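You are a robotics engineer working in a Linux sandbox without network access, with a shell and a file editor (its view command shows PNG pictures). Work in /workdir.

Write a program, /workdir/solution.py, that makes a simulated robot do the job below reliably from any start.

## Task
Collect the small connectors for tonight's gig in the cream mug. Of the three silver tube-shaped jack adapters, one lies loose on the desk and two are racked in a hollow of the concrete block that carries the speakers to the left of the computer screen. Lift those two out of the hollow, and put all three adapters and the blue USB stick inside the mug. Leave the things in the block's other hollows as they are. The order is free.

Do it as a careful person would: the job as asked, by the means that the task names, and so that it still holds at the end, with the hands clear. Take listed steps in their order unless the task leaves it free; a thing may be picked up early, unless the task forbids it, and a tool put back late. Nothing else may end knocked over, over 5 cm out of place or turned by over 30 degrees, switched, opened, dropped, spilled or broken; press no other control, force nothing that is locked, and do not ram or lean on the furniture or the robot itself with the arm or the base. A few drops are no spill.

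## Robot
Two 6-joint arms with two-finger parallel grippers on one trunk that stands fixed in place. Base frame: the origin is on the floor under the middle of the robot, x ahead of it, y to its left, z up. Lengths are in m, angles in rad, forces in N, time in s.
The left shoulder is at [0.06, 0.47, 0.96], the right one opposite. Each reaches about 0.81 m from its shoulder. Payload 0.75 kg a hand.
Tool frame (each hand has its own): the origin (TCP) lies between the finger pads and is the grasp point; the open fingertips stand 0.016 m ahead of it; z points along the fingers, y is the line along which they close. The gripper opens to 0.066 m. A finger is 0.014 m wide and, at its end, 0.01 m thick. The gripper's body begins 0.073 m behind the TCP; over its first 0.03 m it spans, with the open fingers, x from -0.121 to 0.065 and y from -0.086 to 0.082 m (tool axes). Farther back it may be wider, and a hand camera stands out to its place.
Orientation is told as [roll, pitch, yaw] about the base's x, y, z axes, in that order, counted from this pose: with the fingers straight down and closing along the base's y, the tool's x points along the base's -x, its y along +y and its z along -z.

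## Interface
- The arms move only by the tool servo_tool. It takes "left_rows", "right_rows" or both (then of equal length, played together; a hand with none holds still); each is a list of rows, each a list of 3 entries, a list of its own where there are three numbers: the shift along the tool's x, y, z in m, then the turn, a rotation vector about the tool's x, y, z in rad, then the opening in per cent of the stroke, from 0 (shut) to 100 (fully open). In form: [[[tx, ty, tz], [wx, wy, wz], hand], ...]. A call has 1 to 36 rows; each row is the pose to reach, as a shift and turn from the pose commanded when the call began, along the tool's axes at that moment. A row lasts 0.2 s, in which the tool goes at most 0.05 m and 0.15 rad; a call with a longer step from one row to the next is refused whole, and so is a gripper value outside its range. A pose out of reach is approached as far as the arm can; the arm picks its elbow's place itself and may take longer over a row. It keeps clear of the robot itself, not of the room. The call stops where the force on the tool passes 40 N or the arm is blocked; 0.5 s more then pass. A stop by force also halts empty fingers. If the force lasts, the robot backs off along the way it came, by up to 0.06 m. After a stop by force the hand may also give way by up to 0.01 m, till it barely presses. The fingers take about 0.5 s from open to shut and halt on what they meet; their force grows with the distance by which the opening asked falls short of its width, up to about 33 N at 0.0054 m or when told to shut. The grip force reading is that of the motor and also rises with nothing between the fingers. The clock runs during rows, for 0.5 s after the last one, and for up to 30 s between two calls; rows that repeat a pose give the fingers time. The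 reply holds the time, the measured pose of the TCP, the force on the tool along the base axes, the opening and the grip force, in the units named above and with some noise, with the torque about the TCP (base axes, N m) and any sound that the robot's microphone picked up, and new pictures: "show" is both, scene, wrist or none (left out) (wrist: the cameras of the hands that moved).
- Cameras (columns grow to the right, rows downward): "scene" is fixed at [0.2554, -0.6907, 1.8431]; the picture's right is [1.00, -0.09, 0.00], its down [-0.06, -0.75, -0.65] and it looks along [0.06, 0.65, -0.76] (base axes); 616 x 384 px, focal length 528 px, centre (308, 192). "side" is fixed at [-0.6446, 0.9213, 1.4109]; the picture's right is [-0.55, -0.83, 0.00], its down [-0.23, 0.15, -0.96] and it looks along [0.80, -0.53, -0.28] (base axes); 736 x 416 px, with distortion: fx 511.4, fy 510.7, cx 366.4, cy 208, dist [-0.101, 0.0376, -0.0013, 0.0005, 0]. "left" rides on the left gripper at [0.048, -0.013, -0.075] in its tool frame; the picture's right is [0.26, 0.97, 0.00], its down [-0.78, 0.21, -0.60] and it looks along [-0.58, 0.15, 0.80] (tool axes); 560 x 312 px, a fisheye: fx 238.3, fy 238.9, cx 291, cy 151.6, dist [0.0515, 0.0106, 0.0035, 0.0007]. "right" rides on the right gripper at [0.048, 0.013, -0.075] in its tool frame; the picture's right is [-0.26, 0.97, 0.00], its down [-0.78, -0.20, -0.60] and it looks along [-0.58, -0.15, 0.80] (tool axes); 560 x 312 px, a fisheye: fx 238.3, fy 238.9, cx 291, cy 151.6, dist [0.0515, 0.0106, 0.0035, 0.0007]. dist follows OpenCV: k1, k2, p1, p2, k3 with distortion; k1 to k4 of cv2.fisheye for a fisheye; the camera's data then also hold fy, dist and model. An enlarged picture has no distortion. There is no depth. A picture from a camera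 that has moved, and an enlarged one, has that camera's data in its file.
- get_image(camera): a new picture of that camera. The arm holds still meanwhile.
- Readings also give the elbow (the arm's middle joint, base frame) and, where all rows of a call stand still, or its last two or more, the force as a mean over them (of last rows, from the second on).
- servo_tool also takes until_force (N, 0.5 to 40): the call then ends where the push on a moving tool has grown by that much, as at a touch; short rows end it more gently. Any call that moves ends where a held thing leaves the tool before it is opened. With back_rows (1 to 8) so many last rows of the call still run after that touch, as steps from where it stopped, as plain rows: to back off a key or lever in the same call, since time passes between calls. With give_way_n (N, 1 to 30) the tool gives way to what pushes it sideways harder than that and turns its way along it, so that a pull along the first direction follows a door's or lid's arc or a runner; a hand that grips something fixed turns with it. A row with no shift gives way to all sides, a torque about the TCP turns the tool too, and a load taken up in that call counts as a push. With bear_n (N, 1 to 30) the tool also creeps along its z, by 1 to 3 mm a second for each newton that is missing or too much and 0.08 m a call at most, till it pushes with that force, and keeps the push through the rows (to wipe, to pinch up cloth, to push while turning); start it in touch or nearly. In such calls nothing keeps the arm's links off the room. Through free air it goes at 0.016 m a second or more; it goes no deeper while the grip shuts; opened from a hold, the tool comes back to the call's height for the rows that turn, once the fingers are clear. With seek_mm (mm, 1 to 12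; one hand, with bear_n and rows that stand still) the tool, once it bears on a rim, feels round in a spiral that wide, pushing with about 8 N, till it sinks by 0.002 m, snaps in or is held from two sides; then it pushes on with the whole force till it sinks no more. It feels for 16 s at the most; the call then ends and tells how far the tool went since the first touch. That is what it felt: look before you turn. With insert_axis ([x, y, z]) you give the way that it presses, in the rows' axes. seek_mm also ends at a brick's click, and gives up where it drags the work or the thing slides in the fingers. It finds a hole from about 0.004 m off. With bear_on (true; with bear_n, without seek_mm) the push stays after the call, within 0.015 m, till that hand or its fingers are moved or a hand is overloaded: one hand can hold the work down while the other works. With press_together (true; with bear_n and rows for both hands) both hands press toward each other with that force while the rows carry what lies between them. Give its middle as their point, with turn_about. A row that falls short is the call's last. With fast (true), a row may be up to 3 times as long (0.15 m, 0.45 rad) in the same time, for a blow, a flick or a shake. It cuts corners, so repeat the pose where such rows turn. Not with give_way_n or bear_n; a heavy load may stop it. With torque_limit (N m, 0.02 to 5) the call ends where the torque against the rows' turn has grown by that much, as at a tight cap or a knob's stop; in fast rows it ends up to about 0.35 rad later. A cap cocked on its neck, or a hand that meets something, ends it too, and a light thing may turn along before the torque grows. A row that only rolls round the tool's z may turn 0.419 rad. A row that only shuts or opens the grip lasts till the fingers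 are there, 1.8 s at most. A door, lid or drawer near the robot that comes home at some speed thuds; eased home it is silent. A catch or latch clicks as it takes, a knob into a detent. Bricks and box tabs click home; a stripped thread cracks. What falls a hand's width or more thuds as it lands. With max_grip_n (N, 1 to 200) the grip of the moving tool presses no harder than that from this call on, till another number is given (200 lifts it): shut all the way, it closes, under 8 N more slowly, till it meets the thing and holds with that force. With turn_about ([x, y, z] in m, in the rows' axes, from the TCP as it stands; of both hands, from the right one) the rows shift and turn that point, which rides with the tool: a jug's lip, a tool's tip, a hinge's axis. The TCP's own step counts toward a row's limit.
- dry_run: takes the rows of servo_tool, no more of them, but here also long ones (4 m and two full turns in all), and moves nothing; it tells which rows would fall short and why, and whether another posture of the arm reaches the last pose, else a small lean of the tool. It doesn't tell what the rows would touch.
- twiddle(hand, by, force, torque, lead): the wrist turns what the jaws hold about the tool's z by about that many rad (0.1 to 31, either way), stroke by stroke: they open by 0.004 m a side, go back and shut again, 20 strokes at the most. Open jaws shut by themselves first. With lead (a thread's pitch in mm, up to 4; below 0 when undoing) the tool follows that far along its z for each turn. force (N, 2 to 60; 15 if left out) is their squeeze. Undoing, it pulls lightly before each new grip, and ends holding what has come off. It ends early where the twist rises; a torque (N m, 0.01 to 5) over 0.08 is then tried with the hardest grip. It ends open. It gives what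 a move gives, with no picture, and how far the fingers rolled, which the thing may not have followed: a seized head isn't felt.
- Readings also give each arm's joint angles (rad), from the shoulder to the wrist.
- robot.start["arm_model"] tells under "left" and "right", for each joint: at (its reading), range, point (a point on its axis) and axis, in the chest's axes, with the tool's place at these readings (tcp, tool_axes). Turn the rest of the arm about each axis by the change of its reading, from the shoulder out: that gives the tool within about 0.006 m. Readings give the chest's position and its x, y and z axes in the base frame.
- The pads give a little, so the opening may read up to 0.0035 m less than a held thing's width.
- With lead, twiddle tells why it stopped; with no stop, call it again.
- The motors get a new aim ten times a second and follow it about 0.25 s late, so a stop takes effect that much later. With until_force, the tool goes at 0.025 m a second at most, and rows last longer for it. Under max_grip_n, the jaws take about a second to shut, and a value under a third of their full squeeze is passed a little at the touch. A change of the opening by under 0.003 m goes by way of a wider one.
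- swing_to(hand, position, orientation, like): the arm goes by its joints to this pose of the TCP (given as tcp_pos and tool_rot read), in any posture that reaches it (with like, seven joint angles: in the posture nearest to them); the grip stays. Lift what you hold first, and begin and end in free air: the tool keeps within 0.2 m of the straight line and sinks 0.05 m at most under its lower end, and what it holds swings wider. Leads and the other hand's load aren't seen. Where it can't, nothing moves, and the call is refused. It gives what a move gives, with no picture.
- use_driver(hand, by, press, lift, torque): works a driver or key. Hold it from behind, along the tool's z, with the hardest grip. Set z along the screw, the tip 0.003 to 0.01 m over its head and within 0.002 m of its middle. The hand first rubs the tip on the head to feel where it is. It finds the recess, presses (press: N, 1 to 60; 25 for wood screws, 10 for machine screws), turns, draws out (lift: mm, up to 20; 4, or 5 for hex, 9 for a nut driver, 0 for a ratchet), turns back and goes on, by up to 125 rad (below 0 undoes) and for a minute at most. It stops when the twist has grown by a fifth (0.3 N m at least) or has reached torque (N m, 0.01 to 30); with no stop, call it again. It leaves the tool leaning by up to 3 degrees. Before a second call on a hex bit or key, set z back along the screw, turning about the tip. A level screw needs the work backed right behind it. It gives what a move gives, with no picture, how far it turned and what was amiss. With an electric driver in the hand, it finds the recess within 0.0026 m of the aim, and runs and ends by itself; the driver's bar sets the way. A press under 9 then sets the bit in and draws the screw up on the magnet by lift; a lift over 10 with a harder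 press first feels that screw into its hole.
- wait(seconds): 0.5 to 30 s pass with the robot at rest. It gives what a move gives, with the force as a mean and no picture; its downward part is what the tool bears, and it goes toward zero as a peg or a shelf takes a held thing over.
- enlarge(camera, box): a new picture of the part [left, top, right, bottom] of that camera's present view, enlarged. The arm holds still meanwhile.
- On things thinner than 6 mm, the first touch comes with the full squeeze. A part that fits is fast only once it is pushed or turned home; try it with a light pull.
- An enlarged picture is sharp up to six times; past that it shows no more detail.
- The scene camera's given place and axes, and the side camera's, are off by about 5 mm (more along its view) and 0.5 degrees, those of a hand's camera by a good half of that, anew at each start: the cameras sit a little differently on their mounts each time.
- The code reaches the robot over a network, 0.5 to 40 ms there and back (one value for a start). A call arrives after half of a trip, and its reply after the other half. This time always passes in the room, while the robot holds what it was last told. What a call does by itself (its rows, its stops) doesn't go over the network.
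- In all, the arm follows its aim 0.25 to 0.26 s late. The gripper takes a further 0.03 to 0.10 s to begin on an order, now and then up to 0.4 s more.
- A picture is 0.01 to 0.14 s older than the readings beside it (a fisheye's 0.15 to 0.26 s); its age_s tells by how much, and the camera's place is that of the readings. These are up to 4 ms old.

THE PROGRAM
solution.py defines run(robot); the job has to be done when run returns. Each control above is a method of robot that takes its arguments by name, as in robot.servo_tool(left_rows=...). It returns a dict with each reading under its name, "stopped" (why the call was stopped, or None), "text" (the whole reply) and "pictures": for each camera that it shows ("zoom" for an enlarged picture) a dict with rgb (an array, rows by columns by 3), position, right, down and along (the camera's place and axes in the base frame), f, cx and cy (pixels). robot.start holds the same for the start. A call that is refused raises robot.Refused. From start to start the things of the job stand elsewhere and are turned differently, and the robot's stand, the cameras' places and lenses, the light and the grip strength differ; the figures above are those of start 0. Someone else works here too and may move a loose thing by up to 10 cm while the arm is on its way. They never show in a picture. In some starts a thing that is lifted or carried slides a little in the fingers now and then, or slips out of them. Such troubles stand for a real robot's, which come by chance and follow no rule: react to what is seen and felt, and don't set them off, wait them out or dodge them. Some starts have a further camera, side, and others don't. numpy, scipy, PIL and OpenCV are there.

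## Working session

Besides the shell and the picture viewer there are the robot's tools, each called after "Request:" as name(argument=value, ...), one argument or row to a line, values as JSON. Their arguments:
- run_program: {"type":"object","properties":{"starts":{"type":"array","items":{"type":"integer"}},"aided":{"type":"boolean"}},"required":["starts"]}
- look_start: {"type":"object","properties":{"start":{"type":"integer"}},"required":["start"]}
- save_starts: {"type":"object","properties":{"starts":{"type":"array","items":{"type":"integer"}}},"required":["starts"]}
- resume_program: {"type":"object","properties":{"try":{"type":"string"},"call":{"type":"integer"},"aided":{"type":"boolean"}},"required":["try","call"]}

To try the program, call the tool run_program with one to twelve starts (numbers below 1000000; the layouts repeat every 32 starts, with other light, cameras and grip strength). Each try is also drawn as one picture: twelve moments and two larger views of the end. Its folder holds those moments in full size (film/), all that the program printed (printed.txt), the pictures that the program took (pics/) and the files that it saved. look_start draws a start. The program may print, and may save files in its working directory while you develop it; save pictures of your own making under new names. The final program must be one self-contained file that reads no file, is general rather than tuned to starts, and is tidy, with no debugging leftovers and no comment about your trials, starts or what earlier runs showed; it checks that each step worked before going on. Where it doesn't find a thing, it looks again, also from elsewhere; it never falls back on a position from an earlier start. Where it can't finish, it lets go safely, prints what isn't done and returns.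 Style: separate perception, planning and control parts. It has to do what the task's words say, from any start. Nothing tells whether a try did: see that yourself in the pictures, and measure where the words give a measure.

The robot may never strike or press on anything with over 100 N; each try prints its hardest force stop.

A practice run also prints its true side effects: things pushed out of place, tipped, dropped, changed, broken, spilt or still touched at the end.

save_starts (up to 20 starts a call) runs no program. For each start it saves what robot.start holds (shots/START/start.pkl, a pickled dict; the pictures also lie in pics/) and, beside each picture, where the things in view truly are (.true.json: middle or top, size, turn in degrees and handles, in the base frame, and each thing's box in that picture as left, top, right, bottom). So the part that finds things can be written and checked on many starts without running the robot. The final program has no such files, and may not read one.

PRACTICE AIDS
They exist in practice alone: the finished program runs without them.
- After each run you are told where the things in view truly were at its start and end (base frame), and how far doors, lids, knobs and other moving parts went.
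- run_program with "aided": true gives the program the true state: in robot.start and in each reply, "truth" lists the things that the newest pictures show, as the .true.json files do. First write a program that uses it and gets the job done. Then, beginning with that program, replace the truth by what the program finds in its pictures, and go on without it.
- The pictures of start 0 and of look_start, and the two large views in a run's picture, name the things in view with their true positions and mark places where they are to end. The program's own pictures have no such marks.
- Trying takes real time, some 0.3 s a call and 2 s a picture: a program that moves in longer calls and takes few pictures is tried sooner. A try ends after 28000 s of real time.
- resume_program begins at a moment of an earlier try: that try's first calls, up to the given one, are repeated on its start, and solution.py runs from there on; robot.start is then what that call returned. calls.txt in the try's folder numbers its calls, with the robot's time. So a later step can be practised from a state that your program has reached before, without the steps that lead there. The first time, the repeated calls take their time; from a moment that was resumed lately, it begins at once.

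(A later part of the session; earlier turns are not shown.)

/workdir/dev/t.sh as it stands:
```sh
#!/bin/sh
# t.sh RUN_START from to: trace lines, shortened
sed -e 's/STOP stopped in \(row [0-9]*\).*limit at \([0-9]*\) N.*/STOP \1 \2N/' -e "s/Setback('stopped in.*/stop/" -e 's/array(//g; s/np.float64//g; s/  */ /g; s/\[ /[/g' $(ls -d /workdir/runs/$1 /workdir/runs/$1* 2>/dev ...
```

```bash
cd /workdir; wc src/*.py; ls
```

```text
  324  1710 13131 src/10_geometry.py
  172  1053  8891 src/20_camera.py
   94   542  4777 src/25_block.py
  195  1391 10769 src/30_desk.py
   80   610  4655 src/35_shim.py
  423  2639 20058 src/40_planning.py
  210  1055  9852 src/50_control.py
  540  2427 25175 src/60_job.py
 2038 11427 97308 total
dev
mk.sh
mont.py
pics
runs
shots
solution.py
src
start0
summ.py
tmp
```

```bash
cd /workdir; dev/t.sh 065_start297 0 60
```

```text
4 calibrate
11 find_mount p2 ([1.1, 3. , 5.2, -0.1, 0. , 0. ]), (0.87)) 1.3s
11 locate_block
14 find_block p3 ([840. , 119.6, 895.5, 0. , -3. , 8.4]), (0.61)) 5.6s
20 find_mug p4 ([552. , -106.3, 717.6]), 0.25) 1.6s
23 find_mug p5 ([518.4, -205.5, 739.3]), 0.13) 1.2s
26 find_mug p6 ([500.1, 13.2, 661.7]), 0.09) 1.9s
29 find_mug p7 ([578. , -90.3, 700.5]), 0.2) 3.4s
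32 find_mug p8 ([533.2, -233.8, 728.5]), 0.19) 2.4s
35 find_mug p9 ([553.3, -99.4, 726.1]), 0.3) 3.7s
37 find_mug p10 ([541.2, -212.4, 722.6]), 0.21) 1.3s
40 find_mug p11 ([556.9, -76.8, 720.3]), 0.1) 2.5s
43 find_mug p12 ([774.2, -137.9, 744.7]), 0.19) 2.6s
46 find_mug p13 ([626.4, -200.9, 748.2]), 0.11) 2.2s
50 find_mug p14 ([501.4, 63.4, 704.2]), 0.11) 1.9s
53 find_mug p15 ([621.9, -174.6, 712.8]), 0.29) 3.0s
55 find_mug p16 ([513.4, -182.9, 742.6]), 0.2) 1.0s
58 find_mug p17 ([550.7, -261.1, 718.1]), 0.26) 2.1s
60 find_mug p18 ([473.5, -188.5, 741.9]), 0.22) 1.6s
```

```bash
cd /workdir; cat src/60_job.py
```

```text
# =============================================================================
# The job
# =============================================================================

PARKED = pose((0.2, -0.55, 1.15), FINGERS_DOWN)
CALIBRATION_POSES = [pose((0.3, 0.55, 1.1), pointing(heading * DEG, dip * DEG))
                     for heading, dip in ((55, 28), (75, 40), (30, 60))]
SURVEY_POSES = [pose(position, pointing(heading * DEG, 25 * DEG)) for position, heading in
                (((0.33, 0.25, 1.08), 10), ((0.33, 0.45, 1.08), 15), ((0.3, 0.1, 1.1), 25), ((0.33, 0.65, 1.1), 10))]
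DESK_SPOTS = (      # in the workplace's frame: ahead, left, and how far round the spot to look from
    (-0.15, -0.19, 0), (-0.17, -0.03, 0), (-0.06, -0.13, 0.5), (-0.18, -0.33, 0), (-0.06, -0.28, -0.5),
    (-0.15, -0.19, 0.9), (-0.15, -0.19, -0.9))
HOLLOW_VIEWPOINTS = ((-0.06, 0.038, 0.03), (-0.06, -0.033, 0.03), (-0.055, 0.0, 0.02))
SHELF_SPOTS = ((0.07, -0.47, 0), (0.07, -0.47, 0.6), (0.07, -0.33, 0), (0.07, -0.62, 0))
BEHIND_SHIM = np.array([-0.08, 0, 0.04])   # how a viewpoint shifts when the hand holds the shim
OVER_SHIM = hand_at((0.03, 0, 0.015), 42 * DEG, -55 * DEG)      # in the shim's frame
MOST_RAKES = 4
MOST_STROKES = 8
SIGHT_DEPTH = 0.038     # with the fingers deeper in, the camera is too close to the block
MOST_TRIES = 5


class Job:
    def __init__(self, robot):
        self.robot = robot
        self.arm = Arm(robot, "left")
        self.eyes = Eyes(robot, self.arm)
        self.helper = Eyes(robot, Arm(robot, "right"))
        self.room = None
        self.mug_known = False
        self.way_out = None
        self.wanted = {ADAPTER: 3, STICK: 1}
        self.strokes = MOST_STROKES
        self.left_racked = 0
        self.shim_home = None
        self.shim_borrowed = False

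    # --- the order of work ---------------------------------------------------

    def run(self):
        preparations = self.park_other_arm, self.calibrate, self.locate_block, self.locate_mug
        if all(self.persist(step) for step in preparations):
            self.collect()
        if self.arm.held:
            self.persist(self.put_down)
        self.persist(self.stand_clear)
        self.report()

    def report(self):
        missing = ", ".join(f"{count} x {shape.name}" for shape, count in self.wanted.items() if count)
        print(f"Not seen to go into the mug: {missing}." if missing else "All four connectors are in the mug.")
        if self.left_racked:
            print(f"Still in the hollow, out of the fingers' reach: {self.left_racked} x {ADAPTER.name}.")
        if self.shim_borrowed:
            print("The wooden shim is not back on the shelf.")

    def collect(self):
        """Empty the hollow and the desk; go round again for what has gone astray."""
        sources = [self.fetch_racked] + [functools.partial(self.fetch_loose, shape) for shape in self.wanted]
        for _ in range(3):
            for fetch in sources:
                for _ in range(MOST_TRIES):
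                    self.persist(fetch)
                    if not self.arm.held:
                        break
                    shape = self.arm.held.shape
                    fit = shape in self.wanted and is_square(shape, self.arm.opening)
                    self.persist(self.deliver if fit else self.put_down)
                    if self.arm.held:
                        return
            if not any(self.wanted.values()):
                return

    def persist(self, step):
        """Try a step until it works, and tell whether it did."""
        for _ in range(MOST_TRIES):
            try:
                step()
                return True
            except (Setback, self.robot.Refused) as setback:
                print(f"Setback: {setback}")
                with contextlib.suppress(Setback, self.robot.Refused):
                    self.back_out()
        return False

    def back_out(self):
        if self.way_out:
            self.way_out()
            self.way_out = None

    def go(self, target):
        self.back_out()
        self.arm.travel(target, self.room)

    def grip(self, connector, frame=np.eye(4)):
        """Shut the fingers on a connector whose pose is given in that frame."""
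        before = self.arm.opening
        if not self.arm.feels_something():
            self.arm.set_opening(before)
            raise Setback(f"the fingers did not get the {connector.shape.name}")
        self.arm.held = as_held(connector, inverse(frame) @ self.arm.tool, self.arm.opening)

    # --- getting ready, and ending -------------------------------------------

    def park_other_arm(self):
        self.helper.arm.travel(PARKED)

    def calibrate(self):
        for tool in CALIBRATION_POSES:
            self.arm.travel(tool)
            self.arm.set_opening(STROKE)
            self.eyes.mount = np.eye(4)
            round_tips = lattice((-0.015, 0.015), (-0.04, 0.04), (0, -0.015))
            views = [self.eyes.look(), self.eyes.look_closely(place(self.arm.tool, TIP + round_tips))]
            self.arm.set_opening(0.022)
            views.append(self.eyes.look_closely(place(self.arm.tool, TIP + 0.6 * round_tips)))
            self.eyes.mount, merit = find_mount(views)
            if merit > 0.55:
                return
        raise Setback("the camera does not make out the fingers")

    def locate_block(self):
        for tool in SURVEY_POSES:
            self.arm.travel(tool)
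            self.arm.set_opening(STROKE)
            block, merit = find_block(self.eyes.look())
            if merit > 0.6:
                self.room = Room(block)
                return
        raise Setback("the concrete block was not found")

    def put_down(self):
        """Lay what the hand holds on a free part of the desk."""
        self.back_out()
        if self.arm.held:
            hand = self.arm.hand()
            tool = plan_put_down(self.room, self.arm.tool, hand)
            self.go(stand_off(tool, hand))
            self.way_out = self.rise
            self.arm.move(backed_up_to(tool, hand, self.room.desk + 0.02), 0.1, 0.003)
            self.arm.touch_down(0.06)
            self.arm.release(self.arm.opening + 0.015)

    def stand_clear(self):
        self.go(SURVEY_POSES[0])

    # --- the hollow ----------------------------------------------------------

    def fetch_racked(self):
        """Take an adapter out of the hollow; one that the fingers cannot get at is pulled forward first."""
        while self.wanted[ADAPTER] and not self.arm.held:
            faces = self.look_into_hollow()
            face, grasp = first_to_grasp(self.room, faces)
            self.left_racked = 0 if grasp else len(faces)
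            if grasp:
                self.take_barrel(face, grasp)
            elif faces and self.strokes:
                self.use_shim()
            else:
                return

    def sight_block(self):
        block, merit = follow_block(self.eyes.look(), self.room.block)
        if merit < 0.6:
            raise Setback("the block's hollows were not recognised")
        self.room.block = self.eyes.wide.block = block

    def steer(self, target, within=0.001):
        """Bring the hand to a pose in the block's frame, by eye."""
        for _ in range(3):
            self.arm.move(self.room.block @ target, 0.025)
            if place(target, HEEL)[0] > SIGHT_DEPTH:
                return
            self.sight_block()
            if np.linalg.norm(place(self.arm.tool, TIP) - place(self.room.block @ target, TIP)) < within:
                return

    def in_block_frame(self):
        return inverse(self.room.block) @ self.arm.tool

    def draw_back(self, depth=-0.05):
        """Lift the fingers a little and draw them straight back until the heel is at that depth."""
        here = self.in_block_frame()
        way = place(here, HEEL)[0] - depth
        if way > 0:
            self.arm.move(self.room.block @ shifted(here, (-min(way, 0.006), 0, 0.002)), within=0.003)
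            self.arm.move(self.room.block @ shifted(here, (-way, 0, 0.005)), within=0.003)

    def leave_hollow(self):
        """Draw the hand out and to the right, so that an adapter is not carried over the recorder's buttons."""
        here = self.in_block_frame()
        depth, aside, _ = place(here, HEEL)
        if self.arm.held and self.arm.held.shape == SHIM:
            self.draw_back(BEHIND_SHIM[0] - 0.05)
            self.arm.move(self.room.block @ hand_at(BEHIND_SHIM + (-0.13, 0, 0.05), 25 * DEG), 0.2, 0.01)
            return
        if self.arm.held and depth > -0.03:
            self.draw_back(WAY_OUT[0, 0])
            shift = min(WAY_OUT[0, 0] - depth, -0.002), WAY_OUT[0, 1] - aside, 0.005
            self.arm.move(self.room.block @ shifted(here, shift), within=0.0015)
        else:
            self.draw_back()
        self.arm.move(self.room.block @ hand_at(np.r_[WAY_OUT[1], 0.025], 20 * DEG), 0.2, 0.01)

    def look_into_hollow(self):
        """The faces of the adapters in the hollow, those nearest to the way out first."""
        aloof = BEHIND_SHIM if self.arm.held else np.zeros(3)
        if self.way_out == self.leave_hollow:
            self.draw_back(aloof[0] - 0.05)
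        else:
            self.go(self.room.block @ hand_at(aloof + (-0.13, 0, 0.05), 25 * DEG))
            self.sight_block()
            self.way_out = self.leave_hollow
        if not self.arm.held:
            self.arm.set_opening(STROKE)
        views = []
        for heel in HOLLOW_VIEWPOINTS:
            self.arm.move(self.room.block @ hand_at(aloof + heel, 20 * DEG), 0.1, 0.004)
            self.sight_block()
            views.append(self.eyes.look_closely(place(self.room.block, 1.15 * MOUTHS[0])))
            views[-1].block = self.room.block
        faces = [face for merit, face in find_barrel_faces(views) if merit > 0.42]
        return sorted(faces, key=lambda face: face[0] + face[1] / 2)

    def enter(self, target, lead, face):
        """Steer along the hollow to just above a pose, halting with the leading point before the mouth and a deep face.

        The way begins a little nearer to the middle, away from the mouth's edge.
        """
        above, (depth, aside, _) = raised(target, self.arm.hand()), place(target, lead)
        self.steer(shifted(above, (min(face[0], 0) - 0.012 - depth, np.clip(-aside, -0.003, 0.003), 0)), 0.002)
        if face[0] > 0.018:
            self.steer(shifted(above, (face[0] - 0.008 - depth) * X), 0.002)
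        self.steer(above, 0.002)

    def take_barrel(self, face, grasp):
        self.arm.set_opening(grasp.opening)
        self.enter(grasp.tool, HEEL, face)
        self.arm.press(self.room.block @ shifted(grasp.tool, -AMPLE_GAP * Z))
        self.grip(Item(ADAPTER, pose(np.r_[face[:2], AXIS_HEIGHT])), self.room.block)

    # --- the shim ------------------------------------------------------------

    def use_shim(self):
        """Borrow the shim from the shelf, which only the right hand reaches, and put it back."""
        lend, give_back = (functools.partial(self.pass_shim, *pair, itertools.cycle(MEETINGS))
                           for pair in ((self.helper, self.eyes), (self.eyes, self.helper)))
        self.go(backed(MEETINGS[0] @ SHIM_HOLDS["left"], 0.12))
        if not all(self.persist(step) for step in (self.take_shim, lend, self.pull_forward)):
            self.strokes = 0
        if self.arm.held:
            self.persist(give_back)
        if self.helper.arm.held:
            self.persist(self.lay_shim_back)
        self.persist(self.park_other_arm)

    def sight_shim(self, eyes, guess, leeway):
        """The shim's pose near a guess, from an enlarged picture."""
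        eyes.look(past_load=True)
        shim, merit = follow_shim(eyes.look_closely(around(place(guess, SHIM.points()), leeway)), guess, leeway)
        if merit < 0.7:
            raise Setback("the shim is not where it was")
        return shim

    def sight_held_shim(self):
        shim, merit = fit_held_shim(self.eyes.look(past_load=True), self.arm.tool @ self.arm.held.pose)
        if merit < 0.4:
            raise Setback("the shim was not made out in the fingers")
        self.arm.held = Item(SHIM, inverse(self.arm.tool) @ shim)

    def search_shim(self):
        eyes, arm = self.helper, self.helper.arm
        for ahead, left, round_by in SHELF_SPOTS:
            spot = place(self.room.frame, (ahead, left, BLOCK_FOOT))
            tool = plan_view(self.room, spot, round_by, arm.side)
            if tool is not None:
                arm.travel(tool, self.room)
                arm.set_opening(STROKE)
                shim, merit = find_shim(eyes.look(), spot, 0.12)
                if merit > 0.7:
                    return shim
        raise Setback("no shim was found on the shelf")

    def take_shim(self):
        """Grip the shim's end by its edges. If the hand cannot get square to that end, it rakes the shim nearer first."""
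        arm, shim = self.helper.arm, self.stand_before_shim(self.search_shim(), OVER_SHIM)
        if self.shim_home is None:
            self.shim_home = shim
        for _ in range(MOST_RAKES):
            rake = plan_rake(shim, self.shim_home)
            if not rake:
                break
            start, way = rake
            self.land(start, 0)
            arm.bear_down(way)
            self.back_out()
            shim = self.stand_before_shim(shifted(shim, 0.5 * way), OVER_SHIM)
        shim = self.stand_before_shim(shim, plan_shim_grip(shim))
        hold = plan_shim_grip(shim)
        arm.move(backed(shim @ hold, 0.06), within=0.002)
        shim, _ = fit_shim(self.helper.look(), shim, [0.004] * 3 + [0.005] * 3)
        self.land(shim @ hold, SHIM_OPENING)
        arm.set_opening(SHIM.width + 0.008)
        arm.bear_down()
        self.grip_shim(arm)
        self.shim_borrowed = True
        self.back_out()

    def stand_before_shim(self, shim, tool):
        """Look at the shim from where the way to a pose in its frame begins."""
        self.helper.arm.travel(backed(shim @ tool, 0.11), self.room)
        self.helper.arm.set_opening(STROKE)
        return self.sight_shim(self.helper, shim, 0.03)

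    def land(self, tool, opening):
        """Bring the right hand down on the shelf."""
        arm, self.way_out = self.helper.arm, self.leave_shelf
        arm.set_opening(opening)
        arm.move(shifted(tool, 0.016 * Z), within=0.0015)
        arm.touch_down(0.05)

    def grip_shim(self, arm):
        if not arm.feels_something() or abs(arm.opening - SHIM.width) > 0.004:
            arm.set_opening(SHIM_OPENING)
            raise Setback("the fingers did not get the shim")
        arm.held = Item(SHIM, inverse(SHIM_HOLDS[arm.side]))

    def leave_shelf(self):
        arm = self.helper.arm
        arm.move(shifted(arm.tool, 0.01 * Z), 0.025, 0.005)
        arm.move(shifted(backed(arm.tool, 0.04), 0.03 * Z), 0.1, 0.01)

    def pass_shim(self, giver, taker, meetings):
        """Hand the shim over in the air: the giver holds it out, and the taker steers round its free end."""
        if not giver.arm.held:
            raise Setback("the shim is lost")
        arm, hold, shim = taker.arm, SHIM_HOLDS[taker.arm.side], next(meetings)
        self.back_out()
        arm.travel(backed(shim @ hold, 0.12), self.room)
        arm.set_opening(STROKE)
        giver.arm.travel(shim @ inverse(giver.arm.held.pose), self.room)
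        self.way_out = functools.partial(arm.move, arm.tool, 0.1, 0.01)
        for distance, leeway in ((0.07, 0.036), (0.035, 0.009), (0, 0.009)):
            arm.move(backed(shim @ hold, distance), within=0.0015)
            shim = self.sight_shim(taker, shim, leeway)
        arm.move(shim @ hold)
        self.grip_shim(arm)
        self.way_out = None
        giver.arm.release(SHIM_OPENING)
        giver.arm.move(backed(giver.arm.tool, 0.1), 0.1, 0.01)

    def pull_forward(self):
        """Stroke the nearest adapter to the front with the shim, until the fingers can get at one."""
        while self.arm.held:
            faces = self.look_into_hollow()
            if not faces or first_to_grasp(self.room, faces)[1]:
                return
            if not self.strokes:
                raise Setback("the shim does not bring the adapter forward")
            self.strokes -= 1
            self.sight_held_shim()
            over, down, drawn = plan_stroke(self.room, self.arm.held, self.arm.opening, faces[0])
            self.enter(over, self.arm.held.at(0), faces[0])
            self.arm.press(self.room.block @ down)
            self.arm.press(self.room.block @ drawn, 0.025)
            self.arm.move(self.room.block @ shifted(drawn, (0.002, 0, 0.013)), within=0.002)

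    def lay_shim_back(self):
        arm = self.helper.arm
        tool = plan_shim_return(self.shim_home) @ SHIM_HOLDS[arm.side]
        arm.travel(shifted(backed(tool, 0.07), 0.02 * Z), self.room)
        self.land(shifted(tool, 0.008 * Z), 0)
        arm.release(0.03)
        self.shim_borrowed = False
        self.back_out()

    # --- the desk ------------------------------------------------------------

    def desk_views(self, spots):
        """Look at these spots of the desk one after the other: yields the spot and the picture."""
        for ahead, left, round_by in spots:
            spot = self.room.spot(ahead, left)
            tool = plan_view(self.room, spot, round_by)
            if tool is not None:
                self.go(tool)
                if not self.arm.held:
                    self.arm.set_opening(STROKE)
                yield spot, self.eyes.look()

    def search(self, shape):
        """A connector of this shape on the desk, or None. One look will do if none is missing."""
        self.locate_mug()
        missing = self.wanted[shape] > (self.left_racked if shape == ADAPTER else 0)
        for spot, view in self.desk_views(DESK_SPOTS if missing else DESK_SPOTS[:1]):
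            self.note_mug(view)
            for merit, guess in find_connectors(view, shape, spot, 0.16, 0.0015, count=4):
                middle = guess.middle()
                if merit > 0.24 and self.room.on_desk(middle) and self.room.in_sight(view.camera[:3, 3], middle):
                    zoom = self.eyes.look_closely(middle + circle(0.06))
                    merit, found = find_connectors(zoom, shape, middle - shape.height / 2 * Z, 0.012, 0.001)[0]
                    if merit > 0.48:
                        return with_plug(zoom, found) if shape.blue else found
        return None

    def sight_connector(self, view, connector, desk, reach):
        """The connector as this picture shows it, lying on a desk at that level."""
        middle, camera = connector.middle(), view.camera[:3, 3]
        level = desk + connector.shape.height / 2
        spot = camera + (middle - camera) * (level - camera[2]) / (middle[2] - camera[2])
        merit, found = find_again(view, connector.shape, np.r_[spot[:2], desk], reach, heading_of(connector.pose[:3, 0]))
        if merit < 0.3:
            raise Setback(f"the {connector.shape.name} is not where it was")
        return found

    def fetch_loose(self, shape):
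        connector = None if self.arm.held else self.search(shape)
        if connector:
            self.pick_up(*self.line_up(connector))

    def line_up(self, connector):
        """Bring the hand over a connector, in a way that leaves it room: gives the connector and the grasp."""
        for last in (False, False, True):
            self.locate_mug()
            grasp, before = plan_desk_grasp(self.room, connector), connector.middle()
            hand = hand_points(grasp.opening)
            self.go(stand_off(connector.pose @ grasp.tool, hand))
            view = self.eyes.look()
            connector = self.sight_connector(view, connector, connector.ground(), 0.035)
            drift = connector.middle() - before
            if not self.note_mug(view) and np.linalg.norm(drift) < 0.015:    # an error of the readings shifts both
                self.room.mug = shifted(self.room.mug, drift)
            gap = approach_gap(self.room, connector.pose @ grasp.tool, hand)
            if gap > 0 if last else gap > min(grasp.gap - 0.002, 0.006) and self.mug_known:
                return connector, grasp
        raise Setback(f"the hand has no room at the {connector.shape.name}")

    def pick_up(self, connector, grasp):
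        """Steer the fingers down round a connector, without turning the hand, and shut them."""
        shape, desk, hand = connector.shape, connector.ground(), hand_points(grasp.opening)
        axes, tip = (connector.pose @ grasp.tool)[:3, :3], place(grasp.tool, TIP)

        def above(level):
            return backed_up_to(pose(place(connector.pose, tip), axes) @ pose(-TIP), hand, level)

        self.arm.set_opening(grasp.opening)
        self.way_out = self.rise
        for height in (0.06, 0.025):
            self.arm.move(above(desk + height), 0.08, 0.002)
            connector = self.sight_connector(self.eyes.look(), connector, desk, 0.015)
        level = desk + 0.014
        for tolerance in (0.004, 0.005, 0.007):
            self.arm.move(above(level), within=0.001)
            desk = self.arm.touch_down(0.05, axes[:, 2])
            connector = self.sight_connector(self.eyes.look(), connector, desk, 0.012)
            miss = place(inverse(connector.pose), place(self.arm.tool, TIP)) - tip
            if np.abs(miss[:2]).max() < tolerance:
                break
            level = desk + 0.005
            self.arm.move(backed_up_to(self.arm.tool, hand, level), within=0.003)
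        else:
            raise Setback(f"the fingers did not get round the {shape.name}")
        lean = abs(self.arm.tool[2, 1])
        if lean * grasp.opening > 0.005:    # the lower finger of a leaning hand leaves the desk as it closes
            self.arm.set_opening((grasp.opening + shape.width) / 2)
        self.arm.press(shifted(self.arm.tool, -(0.001 + lean * (grasp.opening - shape.width)) * Z))
        self.grip(connector)

    def rise(self):
        """Draw back along the fingers to the height for travel."""
        self.arm.move(backed_up_to(self.arm.tool, self.arm.hand(), self.room.desk + TRAVEL_HEIGHT), 0.1, 0.005)

    # --- the mug -------------------------------------------------------------

    def locate_mug(self):
        """Find the mug and its handle, unless they are known."""
        if self.mug_known:
            return
        for spot, view in self.desk_views(DESK_SPOTS):
            mug, merit = find_mug(view, spot, 0.2, 0.04)
            if merit > 0.2:
                foot = np.r_[mug[:2, 3], spot[2]]
                tool = plan_view(self.room, foot + 0.04 * Z)
                if tool is not None:
                    self.go(tool)
                    view = self.eyes.look()
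                    mug, merit = find_mug(view, foot, 0.12, 0.04)
            if merit > 0.45:
                self.room.mug, self.mug_known = with_handle(view, mug), True
                return
        raise Setback("the mug was not found")

    def note_mug(self, view, reach=0.13):
        """Follow the mug if the picture shows it, and tell whether it does. Moved far, it may have turned too."""
        mug, merit = find_mug(view, self.room.mug[:3, 3], reach)
        if merit > 0.42:
            shift = mug[:3, 3] - self.room.mug[:3, 3]
            self.room.mug = shifted(self.room.mug, shift)
            self.mug_known &= np.linalg.norm(shift[:2]) < 0.04
        return merit > 0.42

    def sight_mug(self, reach):
        if not (self.note_mug(self.eyes.look(), reach) and self.mug_known):
            self.mug_known = False
            raise Setback("the mug is not where it was")

    def deliver(self):
        """Lower the held connector into the mug and let it go there."""
        self.back_out()
        held = self.arm.held
        if not held:
            return
        self.locate_mug()
        opening = max(self.arm.opening, held.shape.width) + RELEASE_PLAY
        hand = np.vstack([hand_points(opening), held.points()])
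        entry = plan_release(self.room, hand, held, self.arm.joints)
        self.go(release_way(self.room.mug, entry, hand)[0])
        self.sight_mug(0.13)
        self.way_out = self.rise
        self.arm.move(release_way(self.room.mug, entry, hand)[1], 0.08, 0.002)
        self.sight_mug(0.02)
        _, over, inside = release_way(self.room.mug, entry, hand)
        self.arm.move(over, within=0.001)
        self.way_out = functools.partial(self.arm.move, shifted(over, 0.02 * Z), 0.1, 0.005)
        self.arm.move(inside, within=0.002)
        load = place(inverse(self.room.mug) @ self.arm.tool, held.middle())
        if load[2] > MUG_HEIGHT or np.linalg.norm(load[:2]) > MUG_ROOM:
            raise Setback(f"the {held.shape.name} did not get into the mug")
        self.arm.release(opening)
        self.back_out()
        if self.arm.feels_something():
            self.arm.held = held
            raise Setback(f"the {held.shape.name} is still in the fingers")
        self.wanted[held.shape] = max(self.wanted[held.shape] - 1, 0)
        print(f"A {held.shape.name} is in the mug.")


def run(robot):
    Job(robot).run()
```

```bash
cd /workdir; cat src/25_block.py src/20_camera.py; ls runs/065_start297 runs/065_start297/pics | head -30
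```

```text
# --- the block ---------------------------------------------------------------

MOUTHS = [hollow_outline(*hollow) for hollow in HOLLOWS]


def fit_block(view, guess, leeway):
    """The block's pose as this picture shows it, and the merit of the fit."""
    sight = place(inverse(guess), view.camera[:3, 3])
    cell = max(0.0015, leeway / 15)
    shifts = lattice([0], span(-leeway, leeway, cell), span(-leeway, leeway, cell))
    gap = max(cell * view.focal[0] / np.linalg.norm(sight), 1.5)
    trials = []
    for nearer, roll in lattice((-0.5, 0, 0.5), (-2, 0, 2)) * leeway if leeway > 0.01 else [(0, 0)]:
        trial = guess @ pose(nearer * unit(sight), turn(roll * X))
        curves = [view.pixels(place(trial, mouth[::2] + shifts[:, None])) for mouth in MOUTHS]
        support = edge_support(view, curves, gap, rising_step)
        trials.append((support.max(), trial @ pose(shifts[support.argmax()])))
    guess = max(trials, key=lambda pair: pair[0])[1]

    def outline(view, change):
        return [view.pixels(place(guess @ nudge(change), mouth)) for mouth in MOUTHS]

    change, merit = fit_outline([view], outline, [leeway] * 3 + [3 * leeway] * 3,
                                (0.03, 0.03, 0.02, 0.014, 0.01, 0.007, 0.005, 0.004), rising_step)
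    return guess @ nudge(change), merit


def follow_block(view, guess):
    """Fit the block near a guess, with more leeway as long as the fit is doubtful."""
    fits = []
    for leeway in (0.008, 0.015, 0.022, 0.03):
        fits.append(fit_block(view, guess, leeway))
        if fits[-1][1] > 0.8:
            break
    return max(fits, key=lambda fit: fit[1])


def find_block(view):
    """Search a picture for an upright face with the block's three hollows."""
    cell = 0.004
    across, up = span(*BLOCK_SIDES, cell), span(BLOCK_FOOT, BLOCK_TOP, cell)
    face = lattice([0], across, up)
    template = (in_hollow(face) < 0).reshape(len(across), len(up)).astype(np.float32)
    sideways, heights = span(-0.7, 0.7, cell), span(0.85, 1.2, cell)
    brightness, guesses = np.log(view.smooth.sum(-1) + 40), []
    for heading, distance in itertools.product(span(-30, 60, 10) * DEG, 0.2 * 1.05 ** np.arange(28)):
        plane = level_pose(view.camera[:3, 3] * [1, 1, 0], heading) @ pose(distance * X)
        pixels = view.pixels(place(plane, lattice([0], sideways, heights))).reshape(len(sideways), -1, 2)
        match = cv2.matchTemplate(view.colours(pixels, brightness), template, cv2.TM_CCOEFF_NORMED)
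        seen = cv2.matchTemplate(view.shows(pixels).astype(np.float32), 0 * template + 1, cv2.TM_CCORR)
        match[seen < 0.8 * template.size] = 0
        i, j = np.unravel_index(match.argmax(), match.shape)
        guess = plane @ pose([0, sideways[i] - across[0], heights[j] - up[0]])
        if np.linalg.norm(guess[:3, 3] - SHOULDER["left"]) < 0.85:
            guesses.append((match.max(), guess))
    guesses.sort(key=lambda pair: -pair[0])
    return max((fit_block(view, guess, 0.02) for _, guess in guesses[:4]), key=lambda fit: fit[1], default=(None, 0))


FACE_RIM = ring(BARREL_RADIUS, -130 * DEG, 130 * DEG)
FACE_SOCKET = ring(SOCKET_RADIUS, count=12)


def face_curves(view, middles):
    """The rim and the socket of barrel faces with these middles in the block's frame."""
    return [view.pixels(place(view.block, middles[..., None, :] + shape)) for shape in (FACE_RIM, FACE_SOCKET)]


def face_support(view, rim, socket):
    gap = 0.0005 * view.focal[0] / np.linalg.norm(view.block[:3, 3] - view.camera[:3, 3])
    return 0.75 * edge_support(view, [rim], gap, rising_step) + 0.25 * edge_support(view, [socket], gap)


def find_barrel_faces(views):
    """The blunt ends of adapters in the hollow: (merit, middle in the block's frame), best first."""
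    places = lattice(span(-0.02, 0.135, 0.002), span(-0.035, 0.035, 0.0005), AXIS_HEIGHT + span(-0.0005, 0.0005, 0.0005))
    supports, discs, seen = [], [], 0
    for view in views:
        rim, socket = face_curves(view, places)
        supports.append(face_support(view, rim, socket))
        seen += np.minimum(view.shows(rim).mean(1) / 0.6, 1)
        discs.append((socket.mean(1), np.linalg.norm(rim[:, 0] - socket.mean(1), axis=1)))
    supports, faces = np.array(supports), []
    for _ in range(3):
        merit = supports.sum(0) / np.maximum(seen, 2)
        best = merit.argmax()
        change, _ = fit_outline(views, lambda view, change: face_curves(view, places[best] + change)[:1],
                                [0.01, 0.002, 0.0004], (0.005, 0.003, 0.002), rising_step)
        faces.append((merit[best], places[best] + change))
        for support, (middles, radii) in zip(supports, discs):
            support[np.linalg.norm(middles - middles[best], axis=1) < 0.8 * radii[best]] = 0
    return faces


# =============================================================================
# Perception
# =============================================================================

class View:
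    """A picture of the hand camera, with the hand's pose, its opening and what it holds."""

    def __init__(self, picture, hand=None, opening=None, mount=np.eye(4), held=None):
        self.rgb = np.asarray(picture["rgb"], np.float32)
        self.smooth = cv2.GaussianBlur(self.rgb, (0, 0), 0.7)
        axes = np.column_stack([picture[name] for name in ("right", "down", "along")])
        self.camera = pose(picture["position"], axes) @ mount
        self.focal = np.array([picture["f"], picture.get("fy", picture["f"])])
        self.centre = np.array([picture["cx"], picture["cy"]]) - 0.5
        self.model, self.dist = picture.get("model"), picture.get("dist")
        self.size = np.array(self.rgb.shape[1::-1])
        self.hand, self.opening, self.held = hand, opening, held
        self.block = None       # the block's pose as it showed from here

    def pixels(self, points):
        x, y, z = np.moveaxis((points - self.camera[:3, 3]) @ self.camera[:3, :3], -1, 0)
        if self.model == "fisheye":
            radius = np.hypot(x, y) + 1e-12
            angle = np.minimum(np.arctan2(radius, z), 1.5)
            scale = angle * np.polyval(np.r_[self.dist[::-1], 1], angle ** 2) / radius
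            a, b = x * scale, y * scale
        else:
            a, b = x / np.maximum(z, 1e-4), y / np.maximum(z, 1e-4)
            if self.model == "radial":
                k1, k2, p1, p2, k3 = self.dist
                r2 = np.minimum(a * a + b * b, 1.5)
                scale = np.polyval([k3, k2, k1, 1], r2)
                a, b = (a * scale + 2 * p1 * a * b + p2 * (r2 + 2 * a * a),
                        b * scale + 2 * p2 * a * b + p1 * (r2 + 2 * b * b))
        return np.stack([a, b], -1) * self.focal + self.centre

    def colours(self, pixels, image=None):
        flat = pixels.reshape(-1, pixels.shape[-2], 2).astype(np.float32)
        image = self.smooth if image is None else image
        values = [cv2.remap(image, part, None, cv2.INTER_LINEAR, borderMode=cv2.BORDER_REPLICATE)
                  for part in np.array_split(flat, len(flat) // 30000 + 1)]
        return np.concatenate(values).reshape(pixels.shape[:-1] + image.shape[2:])

    def inside(self, pixels):
        fits = ((pixels > 2) & (pixels < self.size - 3)).all(-1)
        if self.model == "fisheye":
            fits &= np.linalg.norm((pixels - self.centre) / self.focal, axis=-1) < 1.12
        return fits

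    def finger_mask(self):
        mask = np.zeros(self.rgb.shape[:2], np.uint8)
        parts = [self.held.points()] if self.held else []
        for finger in (1, -1):
            points = finger_hull(self.opening, finger)
            parts += [points[points[:, 2] > -0.04], points[points[:, 2] < -0.03]]
        for part in parts:
            corners = np.clip(self.pixels(place(self.hand, part)), -3e4, 3e4).astype(np.int32)
            cv2.fillConvexPoly(mask, cv2.convexHull(corners), 255)
        return cv2.dilate(mask, np.ones((5, 5), np.uint8))

    def shows(self, pixels):
        """Which pixels are in the picture and not behind the fingers."""
        return self.inside(pixels) & (self.colours(pixels, self.finger_mask) == 0)


def normals_of(curves):
    tangent = unit(np.concatenate([np.gradient(curve, axis=-2) for curve in curves], -2) + 1e-12)
    return np.stack([tangent[..., 1], -tangent[..., 0]], -1)


def colour_step(before, after):
    """The strength of an edge of any colour, from 0 to 1."""
    change = np.linalg.norm(after - before, axis=-1)
    return change / (change + 12 + 0.1 * np.linalg.norm(after + before, axis=-1))


def rising_step(before, after):
    """The strength of an edge from dark to bright, from 0 to 1."""
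    change = np.maximum((after - before).sum(-1), 0)
    return change / (change + 20 + 0.1 * (after + before).sum(-1))


def find_edges(view, curves, reach, step, masked):
    """The strongest edge across each point of the curves: place, normal and weight."""
    points, normals = np.vstack(curves), normals_of(curves)
    offsets = np.arange(-reach - 1, reach + 1.01, 0.25)
    profile = view.colours(points[:, None] + offsets[:, None] * normals[:, None])
    before, after, offsets = profile[:, :-8], profile[:, 8:], offsets[4:-4]
    strength = step(before, after)
    change = np.linalg.norm(after - before, axis=-1) * (strength > 0)
    peaks = np.zeros_like(change, bool)
    peaks[:, 1:-1] = (change[:, 1:-1] >= change[:, :-2]) & (change[:, 1:-1] > change[:, 2:])
    merit = peaks * strength * (1 - 0.4 * (offsets / reach) ** 2)
    found = points + offsets[merit.argmax(1), None] * normals
    seen = view.shows(found) if masked else view.inside(found)
    return found, normals, np.minimum(merit.max(1) / 0.4, 1) * seen, seen


def fit_outline(views, outline, spread, reaches, step=colour_step, start=None, masked=True):
    """Fit parameters so that outline(view, parameters), curves in pixels, lies on edges.

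    spread is how far each parameter is expected to be from zero; reaches are the
    search distances of the rounds, as angles. Gives the parameters and the share of
    the visible outline that lies on an edge.
    """
    spread = np.asarray(spread, float)
    values = np.zeros(len(spread)) if start is None else np.array(start, float)

    def points_at(parameters):
        return np.vstack([curve for view in views for curve in outline(view, parameters)])

    for reach in reaches:
        parts = [find_edges(view, outline(view, values), max(1.5, reach * view.focal[0]), step, masked)
                 for view in views]
        found, normals, weight, seen = (np.concatenate(column) for column in zip(*parts))
        slack = np.concatenate([np.full(len(part[0]), max(0.5, reach * view.focal[0] / 3))
                                for view, part in zip(views, parts)])
        here = points_at(values)
        miss = ((found - here) * normals).sum(1) / slack
        slope = np.column_stack([((points_at(values + 1e-3 * change) - here) * normals).sum(1) * 1e3 / slack
                                 for change in np.diag(spread)])
        move = np.zeros(len(spread))
        for _ in range(6):
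            trust = 0.25 * weight / (1 + (miss - slope @ move) ** 2) ** 2
            move = np.linalg.solve((slope.T * trust) @ slope + np.eye(len(spread)),
                                   slope.T @ (trust * miss) - values / spread)
        values = values + move * spread
    agrees = weight * (np.abs(miss - slope @ move) < 1.5)
    return values, agrees.sum() / max(seen.sum(), 0.25 * len(seen))


def edge_support(view, curves, gap=1.0, step=colour_step, masked=True):
    """The mean edge strength along curves, which may hold many guesses at once."""
    points, normals = np.concatenate(curves, -2), normals_of(curves)
    seen = view.shows(points) if masked else view.inside(points)
    strength = step(view.colours(points - gap * normals), view.colours(points + gap * normals))
    return (strength * seen).sum(-1) / np.maximum(seen.sum(-1), 0.6 * seen.shape[-1])


# --- the hand camera's mount -------------------------------------------------

def finger_outline(opening):
    """The edges of the fingers that the hand camera sees against the background."""
    curves = []
    for finger in (1, -1):
        curves.append(finger_edge(span(0.002, 0.04, 0.002), opening, finger, True, True))
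        if opening > 0.015:
            curves.append(finger_edge(span(0.002, 0.05, 0.002), opening, finger, False, False))
        if opening > 0.03 or finger > 0:
            corners = [finger_edge([0], opening, finger, side, False)[0] for side in (True, False)]
            curves.append(np.linspace(*corners, 8)[1:-1])
    return curves


def find_mount(views):
    """How the hand camera really sits, from the fingers: a correction and its merit."""
    def outline(view, change):
        undo = view.camera @ inverse(nudge(change)) @ inverse(view.camera)
        play = change[6] * (view.opening - STROKE / 2) / STROKE + change[7]
        return [view.pixels(place(undo @ view.hand, curve)) for curve in finger_outline(view.opening + play)]

    shifts = lattice(*[span(-0.009, 0.009, 0.001)] * 3)
    support = sum(edge_support(view, [view.pixels(place(view.hand, curve) - (shifts @ view.camera[:3, :3].T)[:, None])
                                      for curve in finger_outline(view.opening)], 0.006 * view.focal[0], masked=False)
                  for view in views)
    best = shifts[np.argmax(support)]
    change, merit = fit_outline(views, outline, [0.004] * 3 + [0.005] * 3 + [0.0005] * 2,
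                                (0.02, 0.012, 0.012, 0.008, 0.006, 0.006), start=np.r_[best, np.zeros(5)], masked=False)
    return nudge(change), merit
runs/065_start297:
calls.txt
data.pkl
film
film.png
pics
printed.txt
solution.py
trace.txt

runs/065_start297/pics:
000_left.json
000_left.png
000_right.json
000_right.png
000_scene.json
000_scene.png
000_side.json
000_side.png
010_left.json
010_left.png
011_zoom.json
011_zoom.png
013_zoom.json
013_zoom.png
017_left.json
017_left.png
025_left.json
025_left.png
029_left.json
```

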